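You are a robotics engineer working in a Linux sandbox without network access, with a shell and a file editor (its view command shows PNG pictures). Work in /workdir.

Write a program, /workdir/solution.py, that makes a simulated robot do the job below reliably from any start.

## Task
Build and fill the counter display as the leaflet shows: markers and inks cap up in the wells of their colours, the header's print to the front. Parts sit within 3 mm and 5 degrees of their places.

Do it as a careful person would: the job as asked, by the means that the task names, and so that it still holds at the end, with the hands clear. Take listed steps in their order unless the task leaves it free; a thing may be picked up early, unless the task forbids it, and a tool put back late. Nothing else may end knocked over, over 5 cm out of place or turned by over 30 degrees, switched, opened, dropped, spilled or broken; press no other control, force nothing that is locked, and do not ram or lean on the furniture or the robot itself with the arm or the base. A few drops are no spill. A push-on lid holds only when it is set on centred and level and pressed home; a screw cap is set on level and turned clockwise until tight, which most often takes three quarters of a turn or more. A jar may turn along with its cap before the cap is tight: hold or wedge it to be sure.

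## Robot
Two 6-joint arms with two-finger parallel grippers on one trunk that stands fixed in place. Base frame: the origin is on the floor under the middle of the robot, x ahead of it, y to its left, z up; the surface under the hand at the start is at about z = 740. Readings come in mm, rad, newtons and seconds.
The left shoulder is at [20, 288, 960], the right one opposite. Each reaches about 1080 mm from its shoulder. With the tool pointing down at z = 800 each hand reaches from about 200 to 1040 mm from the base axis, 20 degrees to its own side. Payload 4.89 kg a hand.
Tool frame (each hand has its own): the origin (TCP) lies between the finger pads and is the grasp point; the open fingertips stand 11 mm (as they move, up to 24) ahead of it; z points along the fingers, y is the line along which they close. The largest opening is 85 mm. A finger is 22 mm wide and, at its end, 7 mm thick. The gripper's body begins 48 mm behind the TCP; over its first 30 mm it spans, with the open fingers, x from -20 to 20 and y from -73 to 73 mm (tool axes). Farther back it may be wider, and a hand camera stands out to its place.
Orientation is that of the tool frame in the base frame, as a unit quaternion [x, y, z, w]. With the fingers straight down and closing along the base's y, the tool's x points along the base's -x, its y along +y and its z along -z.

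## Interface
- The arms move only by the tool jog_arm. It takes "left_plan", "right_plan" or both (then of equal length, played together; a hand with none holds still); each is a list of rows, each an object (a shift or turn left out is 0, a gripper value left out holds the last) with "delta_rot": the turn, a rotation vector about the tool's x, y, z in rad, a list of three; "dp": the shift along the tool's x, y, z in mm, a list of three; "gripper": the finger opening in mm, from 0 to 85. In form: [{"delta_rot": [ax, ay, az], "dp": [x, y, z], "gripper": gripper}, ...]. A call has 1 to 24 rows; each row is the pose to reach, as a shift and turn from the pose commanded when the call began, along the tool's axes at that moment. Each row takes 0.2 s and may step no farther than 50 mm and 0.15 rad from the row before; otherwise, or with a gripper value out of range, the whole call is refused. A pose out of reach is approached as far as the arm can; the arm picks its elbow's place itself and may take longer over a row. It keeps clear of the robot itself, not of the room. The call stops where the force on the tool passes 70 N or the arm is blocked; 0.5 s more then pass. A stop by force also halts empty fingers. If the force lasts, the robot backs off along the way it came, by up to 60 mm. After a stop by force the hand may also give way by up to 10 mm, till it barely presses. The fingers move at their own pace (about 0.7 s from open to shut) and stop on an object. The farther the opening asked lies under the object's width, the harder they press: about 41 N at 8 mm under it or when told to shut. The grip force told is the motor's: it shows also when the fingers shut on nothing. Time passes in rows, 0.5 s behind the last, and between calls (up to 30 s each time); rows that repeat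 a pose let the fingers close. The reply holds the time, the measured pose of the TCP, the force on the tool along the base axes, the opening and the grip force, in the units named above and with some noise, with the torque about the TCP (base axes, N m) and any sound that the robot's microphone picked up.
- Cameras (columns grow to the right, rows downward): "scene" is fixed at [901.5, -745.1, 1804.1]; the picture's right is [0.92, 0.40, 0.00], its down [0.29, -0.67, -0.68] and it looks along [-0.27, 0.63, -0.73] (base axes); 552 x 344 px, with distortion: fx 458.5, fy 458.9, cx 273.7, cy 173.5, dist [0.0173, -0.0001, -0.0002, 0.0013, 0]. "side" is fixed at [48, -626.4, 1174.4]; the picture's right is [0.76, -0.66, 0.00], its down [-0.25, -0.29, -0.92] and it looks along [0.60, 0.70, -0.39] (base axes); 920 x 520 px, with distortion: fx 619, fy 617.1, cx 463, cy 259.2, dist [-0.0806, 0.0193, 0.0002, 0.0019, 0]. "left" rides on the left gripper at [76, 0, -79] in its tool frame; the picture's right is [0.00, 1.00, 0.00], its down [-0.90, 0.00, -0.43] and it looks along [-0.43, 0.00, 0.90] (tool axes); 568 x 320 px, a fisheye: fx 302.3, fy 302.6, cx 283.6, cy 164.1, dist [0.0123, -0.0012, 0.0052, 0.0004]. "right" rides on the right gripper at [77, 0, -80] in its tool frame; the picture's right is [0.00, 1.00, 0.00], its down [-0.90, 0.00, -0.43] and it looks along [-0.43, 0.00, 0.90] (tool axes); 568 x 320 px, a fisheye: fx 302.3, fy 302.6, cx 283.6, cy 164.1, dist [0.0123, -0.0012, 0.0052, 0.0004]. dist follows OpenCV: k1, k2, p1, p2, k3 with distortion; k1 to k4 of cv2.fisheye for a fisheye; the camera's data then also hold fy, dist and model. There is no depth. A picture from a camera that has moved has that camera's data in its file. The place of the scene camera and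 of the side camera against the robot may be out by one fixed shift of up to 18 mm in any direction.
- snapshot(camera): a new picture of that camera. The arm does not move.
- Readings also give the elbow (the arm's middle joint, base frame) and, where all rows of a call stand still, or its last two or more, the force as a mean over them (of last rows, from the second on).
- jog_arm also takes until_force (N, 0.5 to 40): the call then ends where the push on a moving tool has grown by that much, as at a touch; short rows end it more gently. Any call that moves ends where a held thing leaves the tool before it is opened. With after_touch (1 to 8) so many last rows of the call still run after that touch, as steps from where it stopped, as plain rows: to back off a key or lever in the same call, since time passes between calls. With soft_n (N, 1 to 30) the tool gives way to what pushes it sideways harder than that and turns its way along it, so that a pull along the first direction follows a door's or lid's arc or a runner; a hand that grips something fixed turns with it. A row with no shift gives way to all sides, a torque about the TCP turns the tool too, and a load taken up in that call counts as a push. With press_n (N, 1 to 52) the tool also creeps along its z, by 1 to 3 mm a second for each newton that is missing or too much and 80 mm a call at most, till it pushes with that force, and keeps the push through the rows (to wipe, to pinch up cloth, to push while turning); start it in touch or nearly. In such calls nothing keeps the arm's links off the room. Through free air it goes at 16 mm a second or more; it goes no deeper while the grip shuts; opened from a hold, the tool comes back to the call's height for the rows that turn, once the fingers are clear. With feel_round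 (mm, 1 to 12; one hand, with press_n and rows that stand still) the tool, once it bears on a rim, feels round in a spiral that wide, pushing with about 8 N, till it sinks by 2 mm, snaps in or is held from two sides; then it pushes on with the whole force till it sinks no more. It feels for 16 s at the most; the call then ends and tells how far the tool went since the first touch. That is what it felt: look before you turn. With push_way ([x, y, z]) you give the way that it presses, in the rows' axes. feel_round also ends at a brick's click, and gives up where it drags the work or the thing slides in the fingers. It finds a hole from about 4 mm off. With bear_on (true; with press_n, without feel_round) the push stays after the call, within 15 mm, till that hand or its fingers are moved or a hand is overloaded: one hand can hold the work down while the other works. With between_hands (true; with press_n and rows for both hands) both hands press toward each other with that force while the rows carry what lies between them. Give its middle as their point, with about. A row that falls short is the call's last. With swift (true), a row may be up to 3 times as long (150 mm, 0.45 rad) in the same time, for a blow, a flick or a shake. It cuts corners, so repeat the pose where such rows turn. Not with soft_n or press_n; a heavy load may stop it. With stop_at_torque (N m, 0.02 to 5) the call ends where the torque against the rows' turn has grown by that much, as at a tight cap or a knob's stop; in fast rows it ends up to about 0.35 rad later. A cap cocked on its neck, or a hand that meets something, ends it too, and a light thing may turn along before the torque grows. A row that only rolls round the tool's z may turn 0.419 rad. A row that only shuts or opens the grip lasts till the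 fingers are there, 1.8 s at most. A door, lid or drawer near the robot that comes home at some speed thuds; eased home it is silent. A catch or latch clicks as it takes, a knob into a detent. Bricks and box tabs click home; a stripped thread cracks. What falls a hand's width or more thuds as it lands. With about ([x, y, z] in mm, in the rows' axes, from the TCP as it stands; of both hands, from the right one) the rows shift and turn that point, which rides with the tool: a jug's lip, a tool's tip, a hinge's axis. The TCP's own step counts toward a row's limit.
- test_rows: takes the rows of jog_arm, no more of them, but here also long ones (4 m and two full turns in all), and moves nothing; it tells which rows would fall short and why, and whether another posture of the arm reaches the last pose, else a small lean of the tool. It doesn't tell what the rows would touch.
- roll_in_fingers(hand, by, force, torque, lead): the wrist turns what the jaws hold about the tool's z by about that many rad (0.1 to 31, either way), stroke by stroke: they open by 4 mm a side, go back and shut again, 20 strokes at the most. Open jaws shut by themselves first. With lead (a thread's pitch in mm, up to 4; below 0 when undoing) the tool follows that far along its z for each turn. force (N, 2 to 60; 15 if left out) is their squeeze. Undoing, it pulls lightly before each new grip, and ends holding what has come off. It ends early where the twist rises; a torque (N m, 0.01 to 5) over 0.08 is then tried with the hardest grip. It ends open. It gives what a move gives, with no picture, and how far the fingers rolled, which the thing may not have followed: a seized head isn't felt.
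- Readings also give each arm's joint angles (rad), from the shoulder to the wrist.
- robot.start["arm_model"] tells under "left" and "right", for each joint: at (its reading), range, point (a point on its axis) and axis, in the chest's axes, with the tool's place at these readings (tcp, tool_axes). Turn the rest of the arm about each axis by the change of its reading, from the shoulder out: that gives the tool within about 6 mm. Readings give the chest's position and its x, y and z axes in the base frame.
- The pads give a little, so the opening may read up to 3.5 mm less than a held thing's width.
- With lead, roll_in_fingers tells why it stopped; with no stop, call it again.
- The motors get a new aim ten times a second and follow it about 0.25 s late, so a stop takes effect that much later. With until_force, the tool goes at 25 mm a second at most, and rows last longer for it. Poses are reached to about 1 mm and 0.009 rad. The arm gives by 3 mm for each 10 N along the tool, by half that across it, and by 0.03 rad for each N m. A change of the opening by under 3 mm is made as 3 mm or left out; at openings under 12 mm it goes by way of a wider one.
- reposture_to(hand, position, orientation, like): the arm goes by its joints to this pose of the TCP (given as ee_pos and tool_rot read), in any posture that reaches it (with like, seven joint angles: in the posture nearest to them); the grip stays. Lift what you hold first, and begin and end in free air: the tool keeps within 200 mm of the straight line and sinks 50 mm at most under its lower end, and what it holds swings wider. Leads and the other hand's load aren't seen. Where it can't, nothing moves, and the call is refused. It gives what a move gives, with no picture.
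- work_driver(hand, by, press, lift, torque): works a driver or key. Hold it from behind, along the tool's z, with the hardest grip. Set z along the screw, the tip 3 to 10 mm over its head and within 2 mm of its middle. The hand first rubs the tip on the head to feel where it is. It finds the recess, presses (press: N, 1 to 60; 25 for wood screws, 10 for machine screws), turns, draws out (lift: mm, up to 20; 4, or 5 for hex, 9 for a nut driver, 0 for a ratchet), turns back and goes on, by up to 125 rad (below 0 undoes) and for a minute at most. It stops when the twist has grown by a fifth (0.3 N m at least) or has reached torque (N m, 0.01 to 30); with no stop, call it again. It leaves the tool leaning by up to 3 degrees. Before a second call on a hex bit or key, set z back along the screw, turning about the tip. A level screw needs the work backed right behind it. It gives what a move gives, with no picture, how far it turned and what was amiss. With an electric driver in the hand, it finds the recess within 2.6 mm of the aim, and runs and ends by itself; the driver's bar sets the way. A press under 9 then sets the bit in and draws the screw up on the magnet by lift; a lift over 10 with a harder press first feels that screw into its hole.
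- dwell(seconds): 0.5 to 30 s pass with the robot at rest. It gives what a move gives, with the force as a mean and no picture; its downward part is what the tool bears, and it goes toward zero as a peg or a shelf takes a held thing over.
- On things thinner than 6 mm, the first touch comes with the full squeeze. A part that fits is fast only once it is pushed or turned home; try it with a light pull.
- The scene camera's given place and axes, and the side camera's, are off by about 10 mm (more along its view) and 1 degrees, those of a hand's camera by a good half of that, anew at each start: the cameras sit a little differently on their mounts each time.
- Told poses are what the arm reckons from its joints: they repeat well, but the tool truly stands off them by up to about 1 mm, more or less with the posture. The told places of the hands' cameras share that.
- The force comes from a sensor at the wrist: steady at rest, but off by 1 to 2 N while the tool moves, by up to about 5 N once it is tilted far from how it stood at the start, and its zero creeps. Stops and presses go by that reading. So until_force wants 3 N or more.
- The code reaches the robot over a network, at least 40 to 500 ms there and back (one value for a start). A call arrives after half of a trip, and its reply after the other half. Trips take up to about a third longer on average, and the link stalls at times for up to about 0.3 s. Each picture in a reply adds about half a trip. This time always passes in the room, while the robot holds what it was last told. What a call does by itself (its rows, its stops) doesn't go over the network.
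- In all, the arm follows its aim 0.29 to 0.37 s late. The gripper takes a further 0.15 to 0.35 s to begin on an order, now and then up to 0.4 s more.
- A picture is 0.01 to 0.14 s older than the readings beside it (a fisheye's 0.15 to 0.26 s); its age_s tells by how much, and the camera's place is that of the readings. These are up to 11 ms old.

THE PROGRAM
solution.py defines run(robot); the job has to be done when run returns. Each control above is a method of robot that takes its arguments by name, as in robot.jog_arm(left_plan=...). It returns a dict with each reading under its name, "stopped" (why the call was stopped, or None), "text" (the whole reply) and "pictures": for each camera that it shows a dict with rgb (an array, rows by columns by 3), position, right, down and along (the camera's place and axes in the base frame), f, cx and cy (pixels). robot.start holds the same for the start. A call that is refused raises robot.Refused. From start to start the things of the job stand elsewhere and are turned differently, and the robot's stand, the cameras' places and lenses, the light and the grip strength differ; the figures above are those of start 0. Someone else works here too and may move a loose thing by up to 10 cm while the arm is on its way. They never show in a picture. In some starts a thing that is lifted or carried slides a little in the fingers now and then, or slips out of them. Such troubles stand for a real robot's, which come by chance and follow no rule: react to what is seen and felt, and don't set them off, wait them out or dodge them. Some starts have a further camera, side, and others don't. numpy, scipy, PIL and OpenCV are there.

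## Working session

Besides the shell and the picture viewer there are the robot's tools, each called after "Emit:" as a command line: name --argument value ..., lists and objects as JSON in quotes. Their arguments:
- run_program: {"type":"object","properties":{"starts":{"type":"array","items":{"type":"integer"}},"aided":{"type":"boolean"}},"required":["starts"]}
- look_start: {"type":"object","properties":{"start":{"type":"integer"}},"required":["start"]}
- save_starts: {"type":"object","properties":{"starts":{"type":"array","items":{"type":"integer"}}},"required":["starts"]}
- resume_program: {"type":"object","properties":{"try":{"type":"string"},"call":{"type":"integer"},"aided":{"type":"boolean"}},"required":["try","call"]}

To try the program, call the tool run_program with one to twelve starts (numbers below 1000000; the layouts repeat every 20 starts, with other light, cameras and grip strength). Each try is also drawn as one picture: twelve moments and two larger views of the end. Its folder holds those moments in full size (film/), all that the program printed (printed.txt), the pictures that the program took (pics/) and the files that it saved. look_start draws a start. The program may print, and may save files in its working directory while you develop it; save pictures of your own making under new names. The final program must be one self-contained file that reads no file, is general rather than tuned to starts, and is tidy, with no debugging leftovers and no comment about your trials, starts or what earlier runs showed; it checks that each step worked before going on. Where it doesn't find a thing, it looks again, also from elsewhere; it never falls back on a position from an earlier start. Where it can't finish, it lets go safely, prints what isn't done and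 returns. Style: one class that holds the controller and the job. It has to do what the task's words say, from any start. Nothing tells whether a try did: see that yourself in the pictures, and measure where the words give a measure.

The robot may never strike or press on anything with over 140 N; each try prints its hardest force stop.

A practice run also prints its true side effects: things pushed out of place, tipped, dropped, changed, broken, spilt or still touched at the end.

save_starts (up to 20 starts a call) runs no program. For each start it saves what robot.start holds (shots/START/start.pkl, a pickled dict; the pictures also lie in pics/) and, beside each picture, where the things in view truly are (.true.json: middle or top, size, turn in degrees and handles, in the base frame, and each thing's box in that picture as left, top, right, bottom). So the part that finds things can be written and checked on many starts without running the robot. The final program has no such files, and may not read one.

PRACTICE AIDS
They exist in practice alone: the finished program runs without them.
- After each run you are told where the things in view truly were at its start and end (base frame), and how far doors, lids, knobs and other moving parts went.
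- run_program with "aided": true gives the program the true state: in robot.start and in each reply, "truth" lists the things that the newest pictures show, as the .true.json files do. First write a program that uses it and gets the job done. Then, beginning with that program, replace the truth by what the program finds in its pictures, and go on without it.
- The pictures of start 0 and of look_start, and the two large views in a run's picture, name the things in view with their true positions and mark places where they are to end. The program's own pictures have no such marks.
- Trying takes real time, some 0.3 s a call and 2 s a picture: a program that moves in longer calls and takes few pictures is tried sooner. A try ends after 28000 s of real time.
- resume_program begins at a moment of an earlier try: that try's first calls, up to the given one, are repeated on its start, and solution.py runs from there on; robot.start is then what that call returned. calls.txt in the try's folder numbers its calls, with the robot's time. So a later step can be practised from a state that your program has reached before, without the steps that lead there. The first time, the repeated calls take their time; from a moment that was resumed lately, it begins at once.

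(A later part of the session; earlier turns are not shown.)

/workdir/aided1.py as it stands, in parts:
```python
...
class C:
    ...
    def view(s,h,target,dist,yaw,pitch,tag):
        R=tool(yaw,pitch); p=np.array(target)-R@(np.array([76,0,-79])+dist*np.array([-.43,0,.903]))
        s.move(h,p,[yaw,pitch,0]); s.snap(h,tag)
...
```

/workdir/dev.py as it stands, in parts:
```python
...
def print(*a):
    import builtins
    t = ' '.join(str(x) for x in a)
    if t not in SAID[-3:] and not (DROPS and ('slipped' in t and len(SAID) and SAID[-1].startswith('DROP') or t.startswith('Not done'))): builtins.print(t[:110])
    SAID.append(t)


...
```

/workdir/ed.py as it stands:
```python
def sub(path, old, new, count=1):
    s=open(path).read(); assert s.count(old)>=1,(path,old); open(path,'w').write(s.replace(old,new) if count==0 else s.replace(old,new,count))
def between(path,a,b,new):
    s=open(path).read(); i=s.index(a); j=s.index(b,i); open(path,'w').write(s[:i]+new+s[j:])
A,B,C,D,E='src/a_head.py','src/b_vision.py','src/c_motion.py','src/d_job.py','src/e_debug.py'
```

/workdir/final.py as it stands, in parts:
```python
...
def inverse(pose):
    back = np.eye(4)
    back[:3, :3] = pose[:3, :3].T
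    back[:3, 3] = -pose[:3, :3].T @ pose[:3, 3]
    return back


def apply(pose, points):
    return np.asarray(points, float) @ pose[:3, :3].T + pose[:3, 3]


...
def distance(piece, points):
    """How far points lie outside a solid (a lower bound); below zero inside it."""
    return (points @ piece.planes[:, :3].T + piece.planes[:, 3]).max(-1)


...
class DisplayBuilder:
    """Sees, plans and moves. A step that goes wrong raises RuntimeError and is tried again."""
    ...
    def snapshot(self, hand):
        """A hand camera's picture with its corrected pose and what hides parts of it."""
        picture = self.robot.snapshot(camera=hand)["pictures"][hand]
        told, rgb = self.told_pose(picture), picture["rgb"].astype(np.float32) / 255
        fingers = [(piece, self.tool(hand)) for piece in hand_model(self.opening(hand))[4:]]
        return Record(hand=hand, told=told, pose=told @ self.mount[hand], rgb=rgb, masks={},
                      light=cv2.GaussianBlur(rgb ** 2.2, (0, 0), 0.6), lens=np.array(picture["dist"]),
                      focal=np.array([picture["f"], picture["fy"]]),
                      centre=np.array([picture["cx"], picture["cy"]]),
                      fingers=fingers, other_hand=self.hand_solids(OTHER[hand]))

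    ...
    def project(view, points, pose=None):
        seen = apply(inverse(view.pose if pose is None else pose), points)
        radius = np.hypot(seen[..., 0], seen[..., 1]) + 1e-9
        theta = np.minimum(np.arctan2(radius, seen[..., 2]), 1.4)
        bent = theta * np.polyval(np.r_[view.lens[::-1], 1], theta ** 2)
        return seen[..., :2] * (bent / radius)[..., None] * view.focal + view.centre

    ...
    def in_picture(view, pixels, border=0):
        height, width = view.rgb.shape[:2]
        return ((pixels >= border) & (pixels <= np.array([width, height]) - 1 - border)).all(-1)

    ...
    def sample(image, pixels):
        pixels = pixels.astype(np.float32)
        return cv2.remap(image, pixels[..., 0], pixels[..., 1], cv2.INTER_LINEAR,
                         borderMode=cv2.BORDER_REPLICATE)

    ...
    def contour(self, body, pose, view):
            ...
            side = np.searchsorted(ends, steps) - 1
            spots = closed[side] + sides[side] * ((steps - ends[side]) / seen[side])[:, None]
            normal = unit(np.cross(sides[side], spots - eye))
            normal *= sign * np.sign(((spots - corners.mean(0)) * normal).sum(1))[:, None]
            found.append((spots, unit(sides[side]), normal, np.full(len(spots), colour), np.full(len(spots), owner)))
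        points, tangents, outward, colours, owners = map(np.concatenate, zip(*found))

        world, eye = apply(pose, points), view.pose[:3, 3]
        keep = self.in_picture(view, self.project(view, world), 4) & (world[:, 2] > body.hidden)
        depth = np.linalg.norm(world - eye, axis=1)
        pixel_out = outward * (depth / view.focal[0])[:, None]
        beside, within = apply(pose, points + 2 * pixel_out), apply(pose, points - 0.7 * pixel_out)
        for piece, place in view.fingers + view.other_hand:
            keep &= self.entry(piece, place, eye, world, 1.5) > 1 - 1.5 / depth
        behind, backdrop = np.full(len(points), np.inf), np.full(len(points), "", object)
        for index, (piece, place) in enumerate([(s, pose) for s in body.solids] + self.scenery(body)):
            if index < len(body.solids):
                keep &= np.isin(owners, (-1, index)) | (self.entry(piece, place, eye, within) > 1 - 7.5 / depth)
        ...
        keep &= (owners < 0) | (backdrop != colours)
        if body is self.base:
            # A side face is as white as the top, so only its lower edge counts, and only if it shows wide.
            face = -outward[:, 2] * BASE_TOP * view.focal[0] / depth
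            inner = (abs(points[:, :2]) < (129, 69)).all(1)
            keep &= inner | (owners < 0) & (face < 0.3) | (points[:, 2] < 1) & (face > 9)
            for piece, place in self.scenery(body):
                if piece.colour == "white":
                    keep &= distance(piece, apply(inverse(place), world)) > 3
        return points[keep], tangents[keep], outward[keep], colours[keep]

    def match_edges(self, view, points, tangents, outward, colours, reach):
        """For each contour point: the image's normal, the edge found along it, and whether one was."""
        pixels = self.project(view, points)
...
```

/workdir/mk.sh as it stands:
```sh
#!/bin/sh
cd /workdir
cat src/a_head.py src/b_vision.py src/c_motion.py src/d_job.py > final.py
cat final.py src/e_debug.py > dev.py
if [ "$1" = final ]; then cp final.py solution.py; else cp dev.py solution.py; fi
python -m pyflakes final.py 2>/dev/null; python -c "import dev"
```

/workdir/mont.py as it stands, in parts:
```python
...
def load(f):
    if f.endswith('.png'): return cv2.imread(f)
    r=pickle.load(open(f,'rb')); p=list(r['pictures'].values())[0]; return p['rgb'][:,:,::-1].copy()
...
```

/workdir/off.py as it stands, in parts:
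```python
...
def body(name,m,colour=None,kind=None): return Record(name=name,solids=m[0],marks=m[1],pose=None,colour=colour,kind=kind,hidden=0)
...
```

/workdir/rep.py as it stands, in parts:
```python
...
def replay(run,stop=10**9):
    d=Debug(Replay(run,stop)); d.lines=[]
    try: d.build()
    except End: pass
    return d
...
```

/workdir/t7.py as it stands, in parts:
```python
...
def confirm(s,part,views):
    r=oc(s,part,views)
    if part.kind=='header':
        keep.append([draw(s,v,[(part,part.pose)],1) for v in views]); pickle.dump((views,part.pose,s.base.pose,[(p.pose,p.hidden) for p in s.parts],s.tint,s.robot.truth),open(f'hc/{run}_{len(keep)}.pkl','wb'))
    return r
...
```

```bash
cd /workdir; cat > e8.py <<'E'
from ed import *
sub(B,'''                    keep &= distance(piece, apply(inverse(place), world)) > 3
''','''                    keep &= distance(piece, apply(inverse(place), world)) > 3
        else:
            # White doesn't show against a glaring backdrop.
            keep &= (colours != "white") | (self.sample(view.darkest, pixels[None])[0] < 0.88)
''')
sub(B,'''        keep = self.in_picture(view, self.project(view, world), 4) & (world[:, 2] > body.hidden)
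''','''        pixels = self.project(view, world)
        keep = self.in_picture(view, pixels, 4) & (world[:, 2] > body.hidden)
''')
sub(B,'''                      focal=np.array(''','''                      darkest=cv2.erode(rgb.min(-1), np.ones((9, 9))),
                      focal=np.array(''')
E
python e8.py; ./mk.sh; cat > t8.py <<'E'
from rep import *
import glob
d=replay('027_start1048',3)
for f in sorted(glob.glob('hc/*.pkl')):
    views,pose,base,ps,tint,truth=pickle.load(open(f,'rb'))
    d.base.pose=base; d.tint=tint; d.robot.truth=truth
    for p,(q,h) in zip(d.parts,ps): p.pose,p.hidden=q,h
    h=d.parts[-1]; out=[]
    for on in (0,1):
        for v in views: v.darkest=cv2.erode(v.rgb.min(-1),np.ones((9,9)))*on
        d.lines=[]; h.placed=False; ok=DisplayBuilder.confirm(d,h,views); out.append(f"{ok} {d.lines[0].split('header 7')[-1]}")
    print(f[7:-4],' | '.join(out))
E
python t8.py
```

```text
replay ends at 3 test_rows
start1040_1 True  0.81 485 err [ 0.2 -1.  -0. ] tilt 2.1/2 | True  0.81 485 err [ 0.2 -1.  -0. ] tilt 2.1/2
start1040_2 True  0.79 432 err [ 0.9 -0.7 -0.2] tilt 0.8/1 | True  0.79 432 err [ 0.9 -0.7 -0.2] tilt 0.8/1
start1041_1 True  0.68 187 err [0.8 0.1 0.3] tilt 0.5/0 | True  0.7 187 err [0.8 0.1 0.3] tilt 0.5/0
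start1042_1 True  0.74 221 err [ 0.5  1.5 -0.4] tilt 0.6/1 | True  0.78 221 err [ 0.5  1.5 -0.4] tilt 0.6/1
start1043_1 True  0.65 247 err [0.6 1.1 0.1] tilt 2.1/2 | True  0.65 247 err [0.6 1.1 0.1] tilt 2.1/2
start1043_2 True  0.85 274 err [-0.1  1.   0.1] tilt 2.2/2 | True  0.85 274 err [-0.1  1.   0.1] tilt 2.2/2
start1043_3 True  0.82 231 err [0.5 1.  0.3] tilt 0.9/1 | True  0.82 231 err [0.5 1.  0.3] tilt 0.9/1
start1044_1 True  0.87 509 err [-2.   0.1  0. ] tilt 0.5/1 | True  0.87 509 err [-2.   0.1  0. ] tilt 0.5/1
start1045_1 True  0.79 409 err [ 1.3  0.4 -0.3] tilt 0.8/1 | True  0.8 409 err [ 1.3  0.4 -0.3] tilt 0.8/1
start1046_1 True  0.74 443 err [-0.1 -1.7  0.6] tilt 2.6/2 | True  0.75 443 err [-0.1 -1.7  0.6] tilt 2.6/2
start1046_2 True  0.73 391 err [ 0.2 -0.5 -0.5] tilt 0.8/1 | True  0.73 391 err [ 0.2 -0.5 -0.5] tilt 0.8/1
start1047_1 True  0.72 295 err [ 0.9 -0.2 -0.4] tilt 2.1/2 | True  0.72 295 err [ 0.9 -0.2 -0.4] tilt 2.1/2
start1047_2 True  0.8 274 err [ 0.4 -0.5 -0.3] tilt 0.9/1 | True  0.8 274 err [ 0.4 -0.5 -0.3] tilt 0.9/1
start1048_1 True  0.52 202 err [ 0.5 -0.8  0.3] tilt 2.0/2 | True  0.57 201 err [ 0.4 -0.8  0.3] tilt 2.0/2
start1048_2 True  0.6 190 err [ 0.8 -0.   0.5] tilt 2.4/2 | True  0.68 190 err [ 0.8 -0.   0.5] tilt 2.4/2
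start1048_3 True  0.59 187 err [ 1.1 -0.2  0.1] tilt 2.3/2 | True  0.68 186 err [ 1.1 -0.2  0.1] tilt 2.3/2
start1048_4 True  0.65 206 err [ 1.1 -0.3  0.2] tilt 2.3/2 | True  0.65 205 err [ 1.1 -0.3  0.2] tilt 2.3/2
start1048_5 True  0.65 208 err [ 1.2 -0.4  0.3] tilt 2.3/2 | True  0.69 209 err [ 1.2 -0.4  0.3] tilt 2.3/2
start1048_6 True  0.43 142 err [ 0.6 -1.3  0.8] tilt 0.5/0 | True  0.82 119 err [ 1.1 -1.1  0.4] tilt 0.8/0
start1050_1 True  0.86 557 err [-0.3 -0.   0.3] tilt 2.2/2 | True  0.86 557 err [-0.3 -0.   0.3] tilt 2.2/2
start1050_2 True  0.77 420 err [-0.3 -0.6  0.2] tilt 2.1/2 | True  0.77 420 err [-0.3 -0.6  0.2] tilt 2.1/2
start1050_3 True  0.84 466 err [ 0.1 -0.2 -0.2] tilt 0.4/1 | True  0.84 466 err [ 0.1 -0.2 -0.2] tilt 0.4/1
start1051_1 True  0.77 444 err [-0.8  0.1  0.6] tilt 2.1/2 | True  0.78 444 err [-0.8  0.1  0.6] tilt 2.1/2
start1051_2 True  0.76 442 err [-0.8 -0.2  0.3] tilt 2.0/2 | True  0.77 442 err [-0.8 -0.2  0.3] tilt 2.0/2
start1051_3 True  0.75 435 err [-1.  -0.2  0.2] tilt 2.1/2 | True  0.75 435 err [-1.  -0.2  0.2] tilt 2.1/2
start1051_4 True  0.74 396 err [-0.2  0.2  0.2] tilt 0.5/0 | True  0.74 396 err [-0.2  0.2  0.2] tilt 0.5/0
```

Emit:
run_program --starts '[1049,1052,1053,1054,1055,1056,1057,1058,1059,1060,1061,1062]' --aided true

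```text
start 1049: the program ran to its end; ended at 872 s after 617 calls; force stops 0; side effects: none; picture: runs/028_start1049/film.png
truly, at the start (base frame, mm): white display base middle [425.0, 29.0, 752.0], turned 75.0 degrees; teal side cheek middle [520.0, 395.0, 783.0], turned -90.0 degrees; teal side cheek middle [520.0, 305.0, 783.0], turned -90.0 degrees; printed header board middle [568.0, 350.0, 844.0], turned -90.0 degrees; teal marker bridge middle [380.0, 355.0, 759.0], turned -90.0 degrees; black refill marker middle [563.0, -240.0, 811.0], turned -90.0 degrees; blue refill marker middle [508.0, -295.0, 811.0], turned -90.0 degrees; green refill marker middle [508.0, -185.0, 811.0], turned -90.0 degrees; orange refill marker middle [563.0, -295.0, 811.0], turned -90.0 degrees; red refill marker middle [563.0, -185.0, 811.0], turned -90.0 degrees; purple refill marker middle [508.0, -240.0, 811.0], turned -90.0 degrees; black ink refill middle [407.0, -324.0, 777.0], turned -67.0 degrees; blue ink refill middle [361.0, -214.0, 777.0], turned -67.0 degrees; red ink refill middle [384.0, -269.0, 777.0], turned -67.0 degrees; leaflet middle [767.0, -38.0, 873.0], turned -92.0 degrees; ink bottle tray middle [384.0, -269.0, 746.0], turned -67.0 degrees
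truly, at the end (base frame, mm): white display base middle [425.0, 29.0, 752.0], turned 75.0 degrees; teal side cheek middle [445.0, 142.0, 785.0], turned 165.0 degrees; teal side cheek middle [386.0, -79.0, 785.0], turned 165.0 degrees; printed header board middle [371.0, 44.0, 846.0], turned 75.0 degrees; teal marker bridge middle [416.0, 32.0, 815.0], turned 75.0 degrees; black refill marker middle [393.0, -50.0, 813.0], turned -105.0 degrees; blue refill marker middle [402.0, -18.0, 813.0], turned 16.0 degrees; green refill marker middle [411.0, 15.0, 813.0], turned -75.0 degrees; orange refill marker middle [419.0, 49.0, 813.0], turned -30.0 degrees; red refill marker middle [427.0, 81.0, 813.0], turned -45.0 degrees; purple refill marker middle [438.0, 113.0, 813.0], turned -29.0 degrees; black ink refill middle [449.0, -39.0, 779.0], turned 123.0 degrees; blue ink refill middle [464.0, 19.0, 779.0], turned 84.0 degrees; red ink refill middle [480.0, 77.0, 779.0], turned 93.0 degrees; ink bottle tray middle [384.0, -269.0, 746.0], turned -67.0 degrees
first cheek tries 1 push3
header tries 2 lean-0.1/0.0mm
The display is built and filled.

start 1052: the program ran to its end; ended at 877 s after 575 calls; force stops 0; side effects: none; picture: runs/028_start1052/film.png
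truly, at the start (base frame, mm): white display base middle [483.0, 57.0, 752.0], turned -48.0 degrees; teal side cheek middle [570.0, 395.0, 783.0], turned -90.0 degrees; teal side cheek middle [570.0, 305.0, 783.0], turned -90.0 degrees; printed header board middle [618.0, 350.0, 844.0], turned -90.0 degrees; teal marker bridge middle [430.0, 355.0, 759.0], turned -90.0 degrees; black refill marker middle [612.0, -240.0, 811.0], turned -90.0 degrees; blue refill marker middle [557.0, -295.0, 811.0], turned -90.0 degrees; green refill marker middle [557.0, -185.0, 811.0], turned -90.0 degrees; orange refill marker middle [612.0, -295.0, 811.0], turned -90.0 degrees; red refill marker middle [612.0, -185.0, 811.0], turned -90.0 degrees; purple refill marker middle [557.0, -240.0, 811.0], turned -90.0 degrees; black ink refill middle [445.0, -274.0, 777.0], turned -97.0 degrees; blue ink refill middle [460.0, -155.0, 777.0], turned -97.0 degrees; red ink refill middle [453.0, -214.0, 777.0], turned -97.0 degrees; leaflet middle [795.0, 29.0, 873.0], turned -88.0 degrees; ink bottle tray middle [453.0, -214.0, 746.0], turned -97.0 degrees
truly, at the end (base frame, mm): white display base middle [483.0, 57.0, 752.0], turned -48.0 degrees; teal side cheek middle [566.0, -22.0, 785.0], turned -138.0 degrees; teal side cheek middle [415.0, 149.0, 785.0], turned -138.0 degrees; printed header board middle [524.0, 93.0, 846.0], turned -48.0 degrees; teal marker bridge middle [491.0, 63.0, 815.0], turned 131.0 degrees; black refill marker middle [434.0, 126.0, 813.0], turned -93.0 degrees; blue refill marker middle [456.0, 101.0, 813.0], turned -78.0 degrees; green refill marker middle [479.0, 76.0, 813.0], turned -168.0 degrees; orange refill marker middle [501.0, 50.0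, 813.0], turned -123.0 degrees; red refill marker middle [524.0, 25.0, 813.0], turned -139.0 degrees; purple refill marker middle [546.0, 0.0, 813.0], turned -124.0 degrees; black ink refill middle [414.0, 76.0, 779.0], turned -56.0 degrees; blue ink refill middle [453.0, 31.0, 779.0], turned -95.0 degrees; red ink refill middle [493.0, -14.0, 779.0], turned -66.0 degrees; ink bottle tray middle [453.0, -214.0, 746.0], turned -97.0 degrees
header tries 1 lean-0.4/-1.4mm
The display is built and filled.

start 1053: the program ran to its end; ended at 851 s after 605 calls; force stops 0; side effects: none; picture: runs/028_start1053/film.png
truly, at the start (base frame, mm): white display base middle [528.0, -33.0, 752.0], turned -5.0 degrees; teal side cheek middle [620.0, 395.0, 783.0], turned -90.0 degrees; teal side cheek middle [620.0, 305.0, 783.0], turned -90.0 degrees; printed header board middle [668.0, 350.0, 844.0], turned -90.0 degrees; teal marker bridge middle [480.0, 355.0, 759.0], turned -90.0 degrees; black refill marker middle [663.0, -240.0, 811.0], turned -90.0 degrees; blue refill marker middle [608.0, -295.0, 811.0], turned -90.0 degrees; green refill marker middle [608.0, -185.0, 811.0], turned -90.0 degrees; orange refill marker middle [663.0, -295.0, 811.0], turned -90.0 degrees; red refill marker middle [663.0, -185.0, 811.0], turned -90.0 degrees; purple refill marker middle [608.0, -240.0, 811.0], turned -90.0 degrees; black ink refill middle [527.0, -328.0, 777.0], turned -75.0 degrees; blue ink refill middle [495.0, -212.0, 777.0], turned -75.0 degrees; red ink refill middle [511.0, -270.0, 777.0], turned -75.0 degrees; ink bottle tray middle [511.0, -270.0, 746.0], turned -75.0 degrees; leaflet middle [806.0, 137.0, 873.0], turned -87.0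 degrees
truly, at the end (base frame, mm): white display base middle [528.0, -33.0, 752.0], turned -5.0 degrees; teal side cheek middle [643.0, -33.0, 785.0], turned -95.0 degrees; teal side cheek middle [416.0, -13.0, 785.0], turned -95.0 degrees; printed header board middle [534.0, 22.0, 846.0], turned -5.0 degrees; teal marker bridge middle [530.0, -23.0, 815.0], turned 175.0 degrees; black refill marker middle [444.0, -16.0, 813.0], turned -110.0 degrees; blue refill marker middle [478.0, -18.0, 813.0], turned -35.0 degrees; green refill marker middle [512.0, -22.0, 813.0], turned -124.0 degrees; orange refill marker middle [545.0, -25.0, 813.0], turned -80.0 degrees; red refill marker middle [579.0, -28.0, 813.0], turned -96.0 degrees; purple refill marker middle [613.0, -30.0, 813.0], turned -80.0 degrees; black ink refill middle [464.0, -68.0, 779.0], turned 40.0 degrees; blue ink refill middle [525.0, -73.0, 779.0], turned 0.0 degrees; red ink refill middle [584.0, -78.0, 779.0], turned 9.0 degrees; ink bottle tray middle [511.0, -270.0, 746.0], turned -75.0 degrees
first cheek tries 2
header tries 1 lean-0.6/-0.7mm
The display is built and filled.

start 1054: the program ran to its end; ended at 839 s after 609 calls; force stops 0; side effects: none; picture: runs/028_start1054/film.png
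truly, at the start (base frame, mm): white display base middle [555.0, -39.0, 752.0], turned 126.0 degrees; teal side cheek middle [570.0, 295.0, 783.0], turned -90.0 degrees; teal side cheek middle [570.0, 205.0, 783.0], turned -90.0 degrees; printed header board middle [618.0, 250.0, 844.0], turned -90.0 degrees; teal marker bridge middle [430.0, 255.0, 759.0], turned -90.0 degrees; black refill marker middle [612.0, -340.0, 811.0], turned -90.0 degrees; blue refill marker middle [557.0, -395.0, 811.0], turned -90.0 degrees; green refill marker middle [557.0, -285.0, 811.0], turned -90.0 degrees; orange refill marker middle [612.0, -395.0, 811.0], turned -90.0 degrees; red refill marker middle [612.0, -285.0, 811.0], turned -90.0 degrees; purple refill marker middle [557.0, -340.0, 811.0], turned -90.0 degrees; black ink refill middle [364.0, -385.0, 777.0], turned -91.0 degrees; blue ink refill middle [366.0, -265.0, 777.0], turned -91.0 degrees; red ink refill middle [365.0, -325.0, 777.0], turned -91.0 degrees; ink bottle tray middle [365.0, -325.0, 746.0], turned -91.0 degrees; leaflet middle [855.0, -61.0, 873.0], turned -94.0 degrees
truly, at the end (base frame, mm): white display base middle [555.0, -39.0, 752.0], turned 126.0 degrees; teal side cheek middle [480.0, 47.0, 785.0], turned -144.0 degrees; teal side cheek middle [614.0, -137.0, 785.0], turned -144.0 degrees; printed header board middle [511.0, -71.0, 846.0], turned 126.0 degrees; teal marker bridge middle [547.0, -45.0, 815.0], turned -54.0 degrees; black refill marker middle [596.0, -114.0, 813.0], turned -24.0 degrees; blue refill marker middle [577.0, -86.0, 813.0], turned -84.0 degrees; green refill marker middle [557.0, -58.0, 813.0], turned -165.0 degrees; orange refill marker middle [536.0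, -31.0, 813.0], turned -114.0 degrees; red refill marker middle [516.0, -4.0, 813.0], turned -136.0 degrees; purple refill marker middle [496.0, 24.0, 813.0], turned -136.0 degrees; black ink refill middle [623.0, -64.0, 779.0], turned 175.0 degrees; blue ink refill middle [588.0, -15.0, 779.0], turned 139.0 degrees; red ink refill middle [552.0, 34.0, 779.0], turned 160.0 degrees; ink bottle tray middle [365.0, -325.0, 746.0], turned -91.0 degrees
first cheek: it does not show in its place
header tries 1 lean-2.1/-3.0mm lean-1.1/-1.6mm
The display is built and filled.

start 1055: the program ran to its end; ended at 951 s after 603 calls; force stops 0; side effects: none; picture: runs/028_start1055/film.png
truly, at the start (base frame, mm): white display base middle [500.0, 47.0, 752.0], turned 45.0 degrees; teal side cheek middle [570.0, 395.0, 783.0], turned -90.0 degrees; teal side cheek middle [570.0, 305.0, 783.0], turned -90.0 degrees; printed header board middle [618.0, 350.0, 844.0], turned -90.0 degrees; teal marker bridge middle [430.0, 355.0, 759.0], turned -90.0 degrees; black refill marker middle [612.0, -240.0, 811.0], turned -90.0 degrees; blue refill marker middle [557.0, -295.0, 811.0], turned -90.0 degrees; green refill marker middle [557.0, -185.0, 811.0], turned -90.0 degrees; orange refill marker middle [612.0, -295.0, 811.0], turned -90.0 degrees; red refill marker middle [612.0, -185.0, 811.0], turned -90.0 degrees; purple refill marker middle [557.0, -240.0, 811.0], turned -90.0 degrees; black ink refill middle [386.0, -315.0, 777.0], turned -112.0 degrees; blue ink refill middle [431.0, -204.0, 777.0], turned -112.0 degrees; red ink refill middle [408.0, -260.0, 777.0], turned -112.0 degrees; leaflet middle [804.0, 68.0, 873.0], turned -102.0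 degrees; ink bottle tray middle [408.0, -260.0, 746.0], turned -112.0 degrees
truly, at the end (base frame, mm): white display base middle [500.0, 47.0, 752.0], turned 46.0 degrees; teal side cheek middle [572.0, 135.0, 785.0], turned -45.0 degrees; teal side cheek middle [413.0, -28.0, 785.0], turned -45.0 degrees; printed header board middle [460.0, 85.0, 846.0], turned 46.0 degrees; teal marker bridge middle [493.0, 54.0, 815.0], turned -134.0 degrees; black refill marker middle [431.0, -7.0, 813.0], turned -104.0 degrees; blue refill marker middle [458.0, 17.0, 813.0], turned -15.0 degrees; green refill marker middle [480.0, 41.0, 813.0], turned -117.0 degrees; orange refill marker middle [503.0, 66.0, 813.0], turned -59.0 degrees; red refill marker middle [527.0, 89.0, 813.0], turned -75.0 degrees; purple refill marker middle [552.0, 114.0, 813.0], turned -59.0 degrees; black ink refill middle [486.0, -24.0, 779.0], turned 28.0 degrees; blue ink refill middle [527.0, 19.0, 779.0], turned -2.0 degrees; red ink refill middle [569.0, 61.0, 779.0], turned 18.0 degrees; ink bottle tray middle [408.0, -260.0, 746.0], turned -112.0 degrees
first cheek tries 1 slid4 slid5
header tries 1 slid18 lean-2.4/-3.6mm lean-0.7/-0.8mm
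The display is built and filled.

start 1056: the program ran to its end; ended at 986 s after 614 calls; force stops 0; side effects: none; picture: runs/028_start1056/film.png
truly, at the start (base frame, mm): white display base middle [544.0, 8.0, 752.0], turned 75.0 degrees; teal side cheek middle [520.0, 345.0, 783.0], turned -90.0 degrees; teal side cheek middle [520.0, 255.0, 783.0], turned -90.0 degrees; printed header board middle [568.0, 300.0, 844.0], turned -90.0 degrees; teal marker bridge middle [380.0, 305.0, 759.0], turned -90.0 degrees; black refill marker middle [563.0, -290.0, 811.0], turned -90.0 degrees; blue refill marker middle [508.0, -345.0, 811.0], turned -90.0 degrees; green refill marker middle [508.0, -235.0, 811.0], turned -90.0 degrees; orange refill marker middle [563.0, -345.0, 811.0], turned -90.0 degrees; red refill marker middle [563.0, -235.0, 811.0], turned -90.0 degrees; purple refill marker middle [508.0, -290.0, 811.0], turned -90.0 degrees; black ink refill middle [356.0, -344.0, 777.0], turned -120.0 degrees; blue ink refill middle [416.0, -240.0, 777.0], turned -120.0 degrees; red ink refill middle [386.0, -292.0, 777.0], turned -120.0 degrees; leaflet middle [779.0, -41.0, 873.0], turned -94.0 degrees; ink bottle tray middle [386.0, -292.0, 746.0], turned -120.0 degrees
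truly, at the end (base frame, mm): white display base middle [544.0, 8.0, 752.0], turned 75.0 degrees; teal side cheek middle [563.0, 121.0, 785.0], turned -15.0 degrees; teal side cheek middle [505.0, -100.0, 785.0], turned 165.0 degrees; printed header board middle [490.0, 22.0, 846.0], turned 75.0 degrees; teal marker bridge middle [534.0, 10.0, 815.0], turned 75.0 degrees; black refill marker middle [512.0, -72.0, 813.0], turned -14.0 degrees; blue refill marker middle [521.0, -40.0, 813.0], turned 16.0 degrees; green refill marker middle [529.0, -6.0, 813.0], turned -86.0 degrees; orange refill marker middle [539.0, 27.0, 813.0], turned -30.0 degrees; red refill marker middle [546.0, 59.0, 813.0], turned -29.0 degrees; purple refill marker middle [555.0, 93.0, 813.0], turned -29.0 degrees; black ink refill middle [567.0, -60.0, 779.0], turned 120.0 degrees; blue ink refill middle [583.0, -2.0, 779.0], turned 30.0 degrees; red ink refill middle [597.0, 55.0, 779.0], turned 45.0 degrees; ink bottle tray middle [386.0, -292.0, 746.0], turned -120.0 degrees
bridge tries 1 push2
header tries 1 lean-0.4/-0.2mm
The display is built and filled.

start 1057: the program ran to its end; ended at 932 s after 630 calls; force stops 0; side effects: none; picture: runs/028_start1057/film.png
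truly, at the start (base frame, mm): white display base middle [572.0, 41.0, 752.0], turned 115.0 degrees; teal side cheek middle [570.0, 395.0, 783.0], turned -90.0 degrees; teal side cheek middle [570.0, 305.0, 783.0], turned -90.0 degrees; printed header board middle [618.0, 350.0, 844.0], turned -90.0 degrees; teal marker bridge middle [430.0, 355.0, 759.0], turned -90.0 degrees; black refill marker middle [613.0, -240.0, 811.0], turned -90.0 degrees; blue refill marker middle [558.0, -295.0, 811.0], turned -90.0 degrees; green refill marker middle [558.0, -185.0, 811.0], turned -90.0 degrees; orange refill marker middle [613.0, -295.0, 811.0], turned -90.0 degrees; red refill marker middle [613.0, -185.0, 811.0], turned -90.0 degrees; purple refill marker middle [558.0, -240.0, 811.0], turned -90.0 degrees; black ink refill middle [448.0, -309.0, 777.0], turned -88.0 degrees; blue ink refill middle [444.0, -189.0, 777.0], turned -88.0 degrees; red ink refill middle [446.0, -249.0, 777.0], turned -88.0 degrees; leaflet middle [829.0, -33.0, 873.0], turned -94.0 degrees; ink bottle tray middle [446.0, -249.0, 746.0], turned -88.0 degrees
truly, at the end (base frame, mm): white display base middle [572.0, 41.0, 752.0], turned 115.0 degrees; teal side cheek middle [515.0, 140.0, 785.0], turned -155.0 degrees; teal side cheek middle [611.0, -67.0, 785.0], turned -155.0 degrees; printed header board middle [522.0, 18.0, 846.0], turned 115.0 degrees; teal marker bridge middle [563.0, 37.0, 815.0], turned 115.0 degrees; black refill marker middle [598.0, -40.0, 813.0], turned -111.0 degrees; blue refill marker middle [584.0, -9.0, 813.0], turned 54.0 degrees; green refill marker middle [569.0, 22.0, 813.0], turned -36.0 degrees; orange refill marker middle [555.0, 52.0,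 813.0], turned 18.0 degrees; red refill marker middle [542.0, 83.0, 813.0], turned -6.0 degrees; purple refill marker middle [526.0, 113.0, 813.0], turned 10.0 degrees; black ink refill middle [635.0, 3.0, 779.0], turned 100.0 degrees; blue ink refill middle [609.0, 58.0, 779.0], turned 116.0 degrees; red ink refill middle [584.0, 112.0, 779.0], turned 111.0 degrees; ink bottle tray middle [446.0, -249.0, 746.0], turned -88.0 degrees
first cheek tries 1 slid4
bridge tries 1 slid7
header tries 1 lean-2.1/-3.2mm lean-2.1/-3.2mm lean-0.4/-1.0mm
The display is built and filled.

start 1058: the program ran to its end; ended at 903 s after 572 calls; force stops 0; side effects: none; picture: runs/028_start1058/film.png
truly, at the start (base frame, mm): white display base middle [452.0, 64.0, 752.0], turned -18.0 degrees; teal side cheek middle [470.0, 395.0, 783.0], turned -90.0 degrees; teal side cheek middle [470.0, 305.0, 783.0], turned -90.0 degrees; printed header board middle [518.0, 350.0, 844.0], turned -90.0 degrees; teal marker bridge middle [330.0, 355.0, 759.0], turned -90.0 degrees; black refill marker middle [512.0, -240.0, 811.0], turned -90.0 degrees; blue refill marker middle [457.0, -295.0, 811.0], turned -90.0 degrees; green refill marker middle [457.0, -185.0, 811.0], turned -90.0 degrees; orange refill marker middle [512.0, -295.0, 811.0], turned -90.0 degrees; red refill marker middle [512.0, -185.0, 811.0], turned -90.0 degrees; purple refill marker middle [457.0, -240.0, 811.0], turned -90.0 degrees; black ink refill middle [375.0, -221.0, 777.0], turned -64.0 degrees; blue ink refill middle [322.0, -113.0, 777.0], turned -64.0 degrees; red ink refill middle [348.0, -167.0, 777.0], turned -64.0 degrees; leaflet middle [732.0, -7.0, 873.0], turned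 -92.0 degrees
truly, at the end (base frame, mm): white display base middle [452.0, 64.0, 752.0], turned -17.0 degrees; teal side cheek middle [564.0, 38.0, 785.0], turned -107.0 degrees; teal side cheek middle [346.0, 107.0, 785.0], turned -107.0 degrees; printed header board middle [468.0, 116.0, 846.0], turned -17.0 degrees; teal marker bridge middle [455.0, 73.0, 815.0], turned 162.0 degrees; black refill marker middle [374.0, 98.0, 813.0], turned -92.0 degrees; blue refill marker middle [406.0, 88.0, 813.0], turned -47.0 degrees; green refill marker middle [438.0, 79.0, 813.0], turned -138.0 degrees; orange refill marker middle [471.0, 68.0, 813.0], turned -93.0 degrees; red refill marker middle [503.0, 58.0, 813.0], turned -108.0 degrees; purple refill marker middle [536.0, 47.0, 813.0], turned -93.0 degrees; black ink refill middle [383.0, 44.0, 779.0], turned -21.0 degrees; blue ink refill middle [440.0, 25.0, 779.0], turned -16.0 degrees; red ink refill middle [498.0, 8.0, 779.0], turned -10.0 degrees; ink bottle tray middle [348.0, -167.0, 746.0], turned -64.0 degrees
bridge tries 1 push3
header tries 1 lean-0.3/-1.6mm
The display is built and filled.

start 1059: the program ran to its end; ended at 1015 s after 619 calls; force stops 0; side effects: none; picture: runs/028_start1059/film.png
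truly, at the start (base frame, mm): white display base middle [378.0, -47.0, 752.0], turned 52.0 degrees; teal side cheek middle [470.0, 295.0, 783.0], turned -90.0 degrees; teal side cheek middle [470.0, 205.0, 783.0], turned -90.0 degrees; printed header board middle [518.0, 250.0, 844.0], turned -90.0 degrees; teal marker bridge middle [330.0, 255.0, 759.0], turned -90.0 degrees; black refill marker middle [513.0, -340.0, 811.0], turned -90.0 degrees; blue refill marker middle [458.0, -395.0, 811.0], turned -90.0 degrees; green refill marker middle [458.0, -285.0, 811.0], turned -90.0 degrees; orange refill marker middle [513.0, -395.0, 811.0], turned -90.0 degrees; red refill marker middle [513.0, -285.0, 811.0], turned -90.0 degrees; purple refill marker middle [458.0, -340.0, 811.0], turned -90.0 degrees; black ink refill middle [337.0, -429.0, 777.0], turned -104.0 degrees; blue ink refill middle [366.0, -313.0, 777.0], turned -104.0 degrees; red ink refill middle [352.0, -371.0, 777.0], turned -104.0 degrees; leaflet middle [704.0, -114.0, 873.0], turned -75.0 degrees
truly, at the end (base frame, mm): white display base middle [378.0, -47.0, 752.0], turned 52.0 degrees; teal side cheek middle [441.0, 49.0, 785.0], turned -38.0 degrees; teal side cheek middle [301.0, -131.0, 785.0], turned 142.0 degrees; printed header board middle [335.0, -14.0, 846.0], turned 52.0 degrees; teal marker bridge middle [370.0, -41.0, 815.0], turned -128.0 degrees; black refill marker middle [318.0, -109.0, 813.0], turned -8.0 degrees; blue refill marker middle [339.0, -81.0, 813.0], turned -7.0 degrees; green refill marker middle [360.0, -55.0, 813.0], turned -98.0 degrees; orange refill marker middle [380.0, -28.0, 813.0], turned -39.0 degrees; red refill marker middle [401.0,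 -1.0, 813.0], turned -54.0 degrees; purple refill marker middle [422.0, 25.0, 813.0], turned -38.0 degrees; black ink refill middle [373.0, -119.0, 779.0], turned 119.0 degrees; blue ink refill middle [410.0, -71.0, 779.0], turned 59.0 degrees; red ink refill middle [446.0, -23.0, 779.0], turned 94.0 degrees; ink bottle tray middle [352.0, -371.0, 746.0], turned -104.0 degrees
header tries 1 lean-0.9/-1.8mm
The display is built and filled.

start 1060: the program ran to its end; ended at 926 s after 578 calls; force stops 0; side effects: none; picture: runs/028_start1060/film.png
truly, at the start (base frame, mm): white display base middle [553.0, 16.0, 752.0], turned -50.0 degrees; teal side cheek middle [620.0, 395.0, 783.0], turned -90.0 degrees; teal side cheek middle [620.0, 305.0, 783.0], turned -90.0 degrees; printed header board middle [668.0, 350.0, 844.0], turned -90.0 degrees; teal marker bridge middle [480.0, 355.0, 759.0], turned -90.0 degrees; black refill marker middle [662.0, -240.0, 811.0], turned -90.0 degrees; blue refill marker middle [607.0, -295.0, 811.0], turned -90.0 degrees; green refill marker middle [607.0, -185.0, 811.0], turned -90.0 degrees; orange refill marker middle [662.0, -295.0, 811.0], turned -90.0 degrees; red refill marker middle [662.0, -185.0, 811.0], turned -90.0 degrees; purple refill marker middle [607.0, -240.0, 811.0], turned -90.0 degrees; black ink refill middle [445.0, -344.0, 777.0], turned -97.0 degrees; blue ink refill middle [459.0, -224.0, 777.0], turned -97.0 degrees; red ink refill middle [452.0, -284.0, 777.0], turned -97.0 degrees; ink bottle tray middle [452.0, -284.0, 746.0], turned -97.0 degrees; leaflet middle [863.0, 157.0, 873.0], turned -101.0 degrees
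truly, at the end (base frame, mm): white display base middle [553.0, 16.0, 752.0], turned -50.0 degrees; teal side cheek middle [486.0, 110.0, 785.0], turned -140.0 degrees; teal side cheek middle [634.0, -64.0, 785.0], turned -140.0 degrees; printed header board middle [595.0, 53.0, 846.0], turned -50.0 degrees; teal marker bridge middle [560.0, 23.0, 815.0], turned 130.0 degrees; black refill marker middle [505.0, 87.0, 813.0], turned -95.0 degrees; blue refill marker middle [527.0, 62.0, 813.0], turned -80.0 degrees; green refill marker middle [549.0, 36.0, 813.0], turned -170.0 degrees; orange refill marker middle [570.0, 10.0, 813.0], turned -125.0 degrees; red refill marker middle [593.0, -17.0, 813.0], turned -140.0 degrees; purple refill marker middle [614.0, -42.0, 813.0], turned -125.0 degrees; black ink refill middle [484.0, 36.0, 779.0], turned -57.0 degrees; blue ink refill middle [523.0, -10.0, 779.0], turned -42.0 degrees; red ink refill middle [561.0, -55.0, 779.0], turned -60.0 degrees; ink bottle tray middle [452.0, -284.0, 746.0], turned -97.0 degrees
second cheek tries 1 slid7
bridge tries 1 slid5 slid6
header tries 1 lean-2.4/-3.6mm lean-0.3/-0.0mm
The display is built and filled.

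start 1061: the program ran to its end; ended at 897 s after 635 calls; force stops 0; side effects: none; picture: runs/028_start1061/film.png
truly, at the start (base frame, mm): white display base middle [459.0, -69.0, 752.0], turned 91.0 degrees; teal side cheek middle [570.0, 295.0, 783.0], turned -90.0 degrees; teal side cheek middle [570.0, 205.0, 783.0], turned -90.0 degrees; printed header board middle [618.0, 250.0, 844.0], turned -90.0 degrees; teal marker bridge middle [430.0, 255.0, 759.0], turned -90.0 degrees; black refill marker middle [613.0, -340.0, 811.0], turned -90.0 degrees; blue refill marker middle [558.0, -395.0, 811.0], turned -90.0 degrees; green refill marker middle [558.0, -285.0, 811.0], turned -90.0 degrees; orange refill marker middle [613.0, -395.0, 811.0], turned -90.0 degrees; red refill marker middle [613.0, -285.0, 811.0], turned -90.0 degrees; purple refill marker middle [558.0, -340.0, 811.0], turned -90.0 degrees; black ink refill middle [466.0, -386.0, 777.0], turned -63.0 degrees; blue ink refill middle [412.0, -278.0, 777.0], turned -63.0 degrees; red ink refill middle [439.0, -332.0, 777.0], turned -63.0 degrees; ink bottle tray middle [439.0, -332.0, 746.0], turned -63.0 degrees; leaflet middle [771.0, -175.0, 873.0], turned -82.0 degrees
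truly, at the end (base frame, mm): white display base middle [460.0, -69.0, 752.0], turned 91.0 degrees; teal side cheek middle [452.0, -183.0, 785.0], turned -179.0 degrees; teal side cheek middle [448.0, 45.0, 785.0], turned -179.0 degrees; printed header board middle [405.0, -69.0, 846.0], turned 91.0 degrees; teal marker bridge middle [450.0, -69.0, 815.0], turned -89.0 degrees; black refill marker middle [451.0, -155.0, 813.0], turned -27.0 degrees; blue refill marker middle [450.0, -120.0, 813.0], turned 32.0 degrees; green refill marker middle [449.0, -86.0, 813.0], turned -59.0 degrees; orange refill marker middle [449.0, -52.0, 813.0], turned 1.0 degrees; red refill marker middle [449.0, -19.0, 813.0], turned -13.0 degrees; purple refill marker middle [448.0, 15.0, 813.0], turned -14.0 degrees; black ink refill middle [501.0, -127.0, 779.0], turned 138.0 degrees; blue ink refill middle [500.0, -67.0, 779.0], turned 118.0 degrees; red ink refill middle [498.0, -8.0, 779.0], turned 124.0 degrees; ink bottle tray middle [439.0, -332.0, 746.0], turned -63.0 degrees
header tries 1 lean-2.4/-3.0mm lean-2.3/-3.0mm lean-1.0/-1.0mm
The display is built and filled.

start 1062: the program ran to its end; ended at 1011 s after 624 calls; force stops 0; side effects: none; picture: runs/028_start1062/film.png
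truly, at the start (base frame, mm): white display base middle [526.0, -80.0, 752.0], turned 127.0 degrees; teal side cheek middle [620.0, 295.0, 783.0], turned -90.0 degrees; teal side cheek middle [620.0, 205.0, 783.0], turned -90.0 degrees; printed header board middle [668.0, 250.0, 844.0], turned -90.0 degrees; teal marker bridge middle [480.0, 255.0, 759.0], turned -90.0 degrees; black refill marker middle [663.0, -340.0, 811.0], turned -90.0 degrees; blue refill marker middle [608.0, -395.0, 811.0], turned -90.0 degrees; green refill marker middle [608.0, -285.0, 811.0], turned -90.0 degrees; orange refill marker middle [663.0, -395.0, 811.0], turned -90.0 degrees; red refill marker middle [663.0, -285.0, 811.0], turned -90.0 degrees; purple refill marker middle [608.0, -340.0, 811.0], turned -90.0 degrees; black ink refill middle [495.0, -457.0, 777.0], turned -87.0 degrees; blue ink refill middle [490.0, -337.0, 777.0], turned -87.0 degrees; red ink refill middle [493.0, -397.0, 777.0], turned -87.0 degrees; ink bottle tray middle [493.0, -397.0, 746.0], turned -87.0 degrees; leaflet middle [873.0, 15.0, 873.0], turned -94.0 degrees
truly, at the end (base frame, mm): white display base middle [526.0, -80.0, 752.0], turned 127.0 degrees; teal side cheek middle [587.0, -177.0, 785.0], turned -143.0 degrees; teal side cheek middle [449.0, 5.0, 785.0], turned -143.0 degrees; printed header board middle [482.0, -113.0, 846.0], turned 127.0 degrees; teal marker bridge middle [518.0, -86.0, 815.0], turned -53.0 degrees; black refill marker middle [569.0, -153.0, 813.0], turned -37.0 degrees; blue refill marker middle [548.0, -127.0, 813.0], turned -83.0 degrees; green refill marker middle [528.0, -100.0, 813.0], turned -91.0 degrees; orange refill marker middle [506.0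, -73.0, 813.0], turned -116.0 degrees; red refill marker middle [487.0, -45.0, 813.0], turned -128.0 degrees; purple refill marker middle [466.0, -18.0, 813.0], turned -128.0 degrees; black ink refill middle [594.0, -103.0, 779.0], turned 176.0 degrees; blue ink refill middle [558.0, -56.0, 779.0], turned 143.0 degrees; red ink refill middle [522.0, -8.0, 779.0], turned 144.0 degrees; ink bottle tray middle [493.0, -397.0, 746.0], turned -87.0 degrees
second cheek tries 1 push2
orange marker tries 1 slid3 slid4
red ink tries 1 slid5
header tries 1 lean2.6/4.0mm lean-2.1/-3.2mm lean-2.1/-3.2mm lean-2.1/-3.2mm lean-0.9/-1.0mm
The display is built and filled.
```

```bash
cd /workdir; cat off.py | head -30; sed -n '/INSTALL first/,/INSTALL second/p' runs/028_start1054/trace.txt | cut -c1-140; ls runs/028_start1054 | head -20
```

```text
import pickle,time,sys
exec(open('/workdir/src/a_head.py').read()+'\nclass Vis:\n'+open('/workdir/src/b_vision.py').read())
np.set_printoptions(suppress=True,linewidth=160,precision=2)
def body(name,m,colour=None,kind=None): return Record(name=name,solids=m[0],marks=m[1],pose=None,colour=colour,kind=kind,hidden=0)
class Off(Vis):
    def __init__(s,f):
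        s.L=pickle.load(open(f,'rb')); s.mount={h:np.eye(4) for h in HANDS}; s.base=body('base',base_model()); s.others=[]
    def scenery(s,b): return [(p,o.pose) for o in s.others if o is not b and o.pose is not None for p in o.solids]
    def view(s,i):
        e=s.L[i]; p=dict(e['pic']); p['rgb']=cv2.imdecode(p['rgb'],1); h=e['hand']
        T=twist(np.r_[e['st'][h+'_ee_pos'],Rotation.from_quat(e['st'][h+'_tool_rot']).as_rotvec()])
        return s.make_view(p,h,T,e['st'][h+'_opening'])
    def calib(s,verbose=False):
        for h in HANDS:
            idx=[i for i,e in enumerate(s.L) if e['hand']==h and e['tag'] in('survey:over','survey:cal')]
            sig=[]
            for i in idx:
                v=s.view(i); t=time.time()
                G=s.base_guesses(v) if not sig else [B]
                t1=time.time()
                r=max((s.fit(s.base,[v],g,spread((10,10,15),(1,1,4)),(9,6,4,2.5,2)) for g in G),key=lambda r:r.count)
                sig.append((v,r.pose)); s.mount[h],B,w=s.solve_mount(sig)
                if verbose: print(i,round(r.share,2),r.count,round(t1-t,2),round(time.time()-t1,2),round(w,2))
            T=s.L[0]['truth']['white display base']
            s.B=B
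            if verbose is not None: print(h,'mount',untwist(s.mount[h])*[1,1,1,57.3,57.3,57.3],'err',B[:3,3]-T['centre']+[0,0,12],round(yaw_of(B)-T['yaw'],2),'worst',round(w,2))
    def draw(s,v,items,sc=2,crop=None):
        im=cv2.resize((v.rgb*255).astype(np.uint8),None,fx=sc,fy=sc,interpolation=cv2.INTER_CUBIC)
        for b,pose in items:
            P,T,O,C=s.contour(b,pose,v)
[86 91s] INSTALL first cheek
[88 91s]   grasp left [569. 206. 800.   0. -10.   0.] 64 part [569. 206. 744.] [-0. -0.  1.] flat True
[93 104s]    follow first cheek 1 1.0 29 err [-0.9  0.9 -0.2] tilt 0.0/0
[98 117s]    follow first cheek 1 0.88 87 err [-1.2  1.3 -0.7] tilt 0.0/0
[100 120s]    follow first cheek 1 0.97 138 err [-0.4  1.4 -1.3] tilt 0.1/0
[102 123s]   push [-0.2 -0.5  2.6]
[104 126s]    measure_grip first cheek 1 0.84 134 err [ 0.2  0.9 -0.7] tilt 0.3/0
[104 126s]    measure_grip first cheek 11 0.84 134 err [ 0.2  0.9 -0.7] tilt 0.3/0
[104 126s]    slide -0.1 [ 8.3  1.1 56.2] y 1.25
[110 136s]    base left 1.0 528 [554.3 -39.4 739.1] 126.3
[110 136s]    measure_grip first cheek 1 0.73 104 err [-0.3 -0.1 -1.2] tilt 0.3/0
[110 136s]    measure_grip first cheek 11 0.73 103 err [-0.2 -0.1 -1.2] tilt 0.3/0
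[110 136s]    slide -0.0 [ 8.3 -0.5 56.3] y -0.3
[113 139s]    base left 1.0 546 [554.5 -39.5 738.8] 126.3
[113 139s]    measure_grip first cheek 1 0.79 112 err [-0.1 -0.5 -2.1] tilt 0.2/1
[113 139s]    measure_grip first cheek 11 0.8 113 err [-0.  -0.6 -2.2] tilt 0.2/1
[113 139s]    slide 1.1 [ 8.2 -0.3 57.4] y -0.26
[116 145s]   notouch [ 0.5 -0.2  5.9] [-1.1, -2.0, 9.3] 
[121 150s]    base left 1.0 591 [554.3 -39.4 738.8] 126.3
[121 150s]    base left 1.0 465 [554.1 -39.2 738.8] 126.3
[121 150s]    confirm first cheek 1 0.64 155 err [-0.3 -0.1 -2.4] tilt 0.2/0
[121 150s]    confirm first cheek 2 0.64 198 err [-0.2 -0.  15.9] tilt 1.3/0
[121 150s] CLEAR
[136 171s]    base left 0.86 469 [554.  -39.1 739. ] 126.3
[136 171s]    base left 0.85 339 [554.  -39.1 739. ] 126.3
[136 171s]    base right 0.96 457 [554.9 -38.5 740.2] 126.1
[136 171s]    confirm first cheek 1 0.96 202 err [-0.4  0.2 -1.3] tilt 0.4/0
[136 171s]    confirm first cheek 2 0.5 167 err [-0.3  0.1 15.3] tilt 1.5/0
[136 171s] DONE first cheek 1 [-0.2  0.2 -0.2] [-0.    -0.399]
[136 171s] INSTALL second cheek
calls.txt
film
film.png
log.pkl
pics
printed.txt
solution.py
trace.txt
```

```bash
cd /workdir; cat > endoff.py <<'E'
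import sys,pickle,numpy as np
from scipy.optimize import least_squares
M=dict(black=-85, blue=-51, green=-17, orange=17, red=51, purple=85); I=dict(black=-60, blue=0, red=60)
def offsets(T):
    b=[t for t in T if 'base' in t['name']][0]; out={}
    a=np.radians(b['yaw']); R=np.array([[np.cos(a),-np.sin(a)],[np.sin(a),np.cos(a)]])
    for t in T:
        n=t['name']; p=(np.array(t['centre'][:2])-b['centre'][:2])@R; c=n.split()[0]
        g=(114*np.sign(p[0]),10) if 'cheek' in n else (0,10) if 'bridge' in n else (0,56) if 'header' in n else (M[c],10) if 'refill marker' in n else (I[c],-40) if 'ink refill' in n else None
        if g is not None: out[n+(str(g[0]) if 'cheek' in n else '')]=(np.linalg.norm(p-g),t['centre'][2],t['tilt'])
    return out
for r in sys.argv[1:]:
    L=pickle.load(open(r+'/log.pkl','rb')); T=[e[2]['truth'] for e in L if 'truth' in e[2]][-1]
    o=offsets(T); w=sorted(o,key=lambda k:-o[k][0])
    print(r[-13:],len(o),[(k.replace(' refill',''),round(float(o[k][0]),1)) for k in w[:3]],'tilt',max(v[2] for v in o.values()))
E
python endoff.py runs/027_start10{40,41,42,43,44,45,46,47,48,50,51} runs/028_*
```

```text
027_start1040 13 [('printed header board', 2.1), ('blue marker', 1.9), ('green marker', 1.8)] tilt 1
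027_start1041 13 [('blue marker', 1.4), ('red marker', 1.2), ('red ink', 1.1)] tilt 0
027_start1042 13 [('red marker', 1.7), ('blue marker', 1.7), ('black marker', 1.1)] tilt 1
027_start1043 13 [('green marker', 1.8), ('orange marker', 1.8), ('printed header board', 1.7)] tilt 1
027_start1044 13 [('green marker', 1.7), ('printed header board', 1.5), ('blue marker', 1.4)] tilt 1
027_start1045 13 [('printed header board', 2.1), ('green marker', 2.0), ('black marker', 1.9)] tilt 1
027_start1046 13 [('printed header board', 1.7), ('orange marker', 1.5), ('teal marker bridge', 1.3)] tilt 1
027_start1047 13 [('printed header board', 2.4), ('teal side cheek-114.0', 1.4), ('orange marker', 1.2)] tilt 1
027_start1048 13 [('black marker', 1.4), ('printed header board', 1.4), ('blue ink', 1.4)] tilt 0
027_start1050 13 [('black ink', 1.4), ('red ink', 1.3), ('blue marker', 1.3)] tilt 1
027_start1051 13 [('red marker', 1.9), ('black marker', 1.8), ('orange marker', 1.7)] tilt 0
028_start1049 13 [('red marker', 1.5), ('orange marker', 1.2), ('purple marker', 1.0)] tilt 0
028_start1052 13 [('printed header board', 1.6), ('black ink', 1.5), ('purple marker', 1.4)] tilt 1
028_start1053 13 [('printed header board', 1.4), ('teal marker bridge', 1.1), ('orange marker', 0.9)] tilt 1
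028_start1054 13 [('printed header board', 1.6), ('red marker', 1.0), ('purple marker', 1.0)] tilt 1
028_start1055 13 [('black marker', 2.8), ('red marker', 2.0), ('red ink', 2.0)] tilt 0
028_start1056 13 [('red marker', 1.8), ('purple marker', 1.4), ('blue marker', 1.3)] tilt 0
028_start1057 13 [('black ink', 1.5), ('purple marker', 1.3), ('green marker', 1.3)] tilt 1
028_start1058 13 [('teal side cheek114.0', 2.2), ('purple marker', 1.7), ('printed header board', 1.6)] tilt 0
028_start1059 13 [('printed header board', 1.9), ('red ink', 1.4), ('purple marker', 1.2)] tilt 1
028_start1060 13 [('orange marker', 1.7), ('purple marker', 1.5), ('teal side cheek-114.0', 1.4)] tilt 0
028_start1061 13 [('printed header board', 1.4), ('green marker', 1.3), ('blue ink', 1.3)] tilt 1
028_start1062 13 [('orange marker', 1.9), ('printed header board', 1.0), ('black marker', 0.9)] tilt 1
```

```bash
cd /workdir; sed -i 's/^DROPS = .*/DROPS = 1/' src/e_debug.py; ./mk.sh; mkdir -p src_bak_028; cp src/* src_bak_028/
```

```text
(no output)
```

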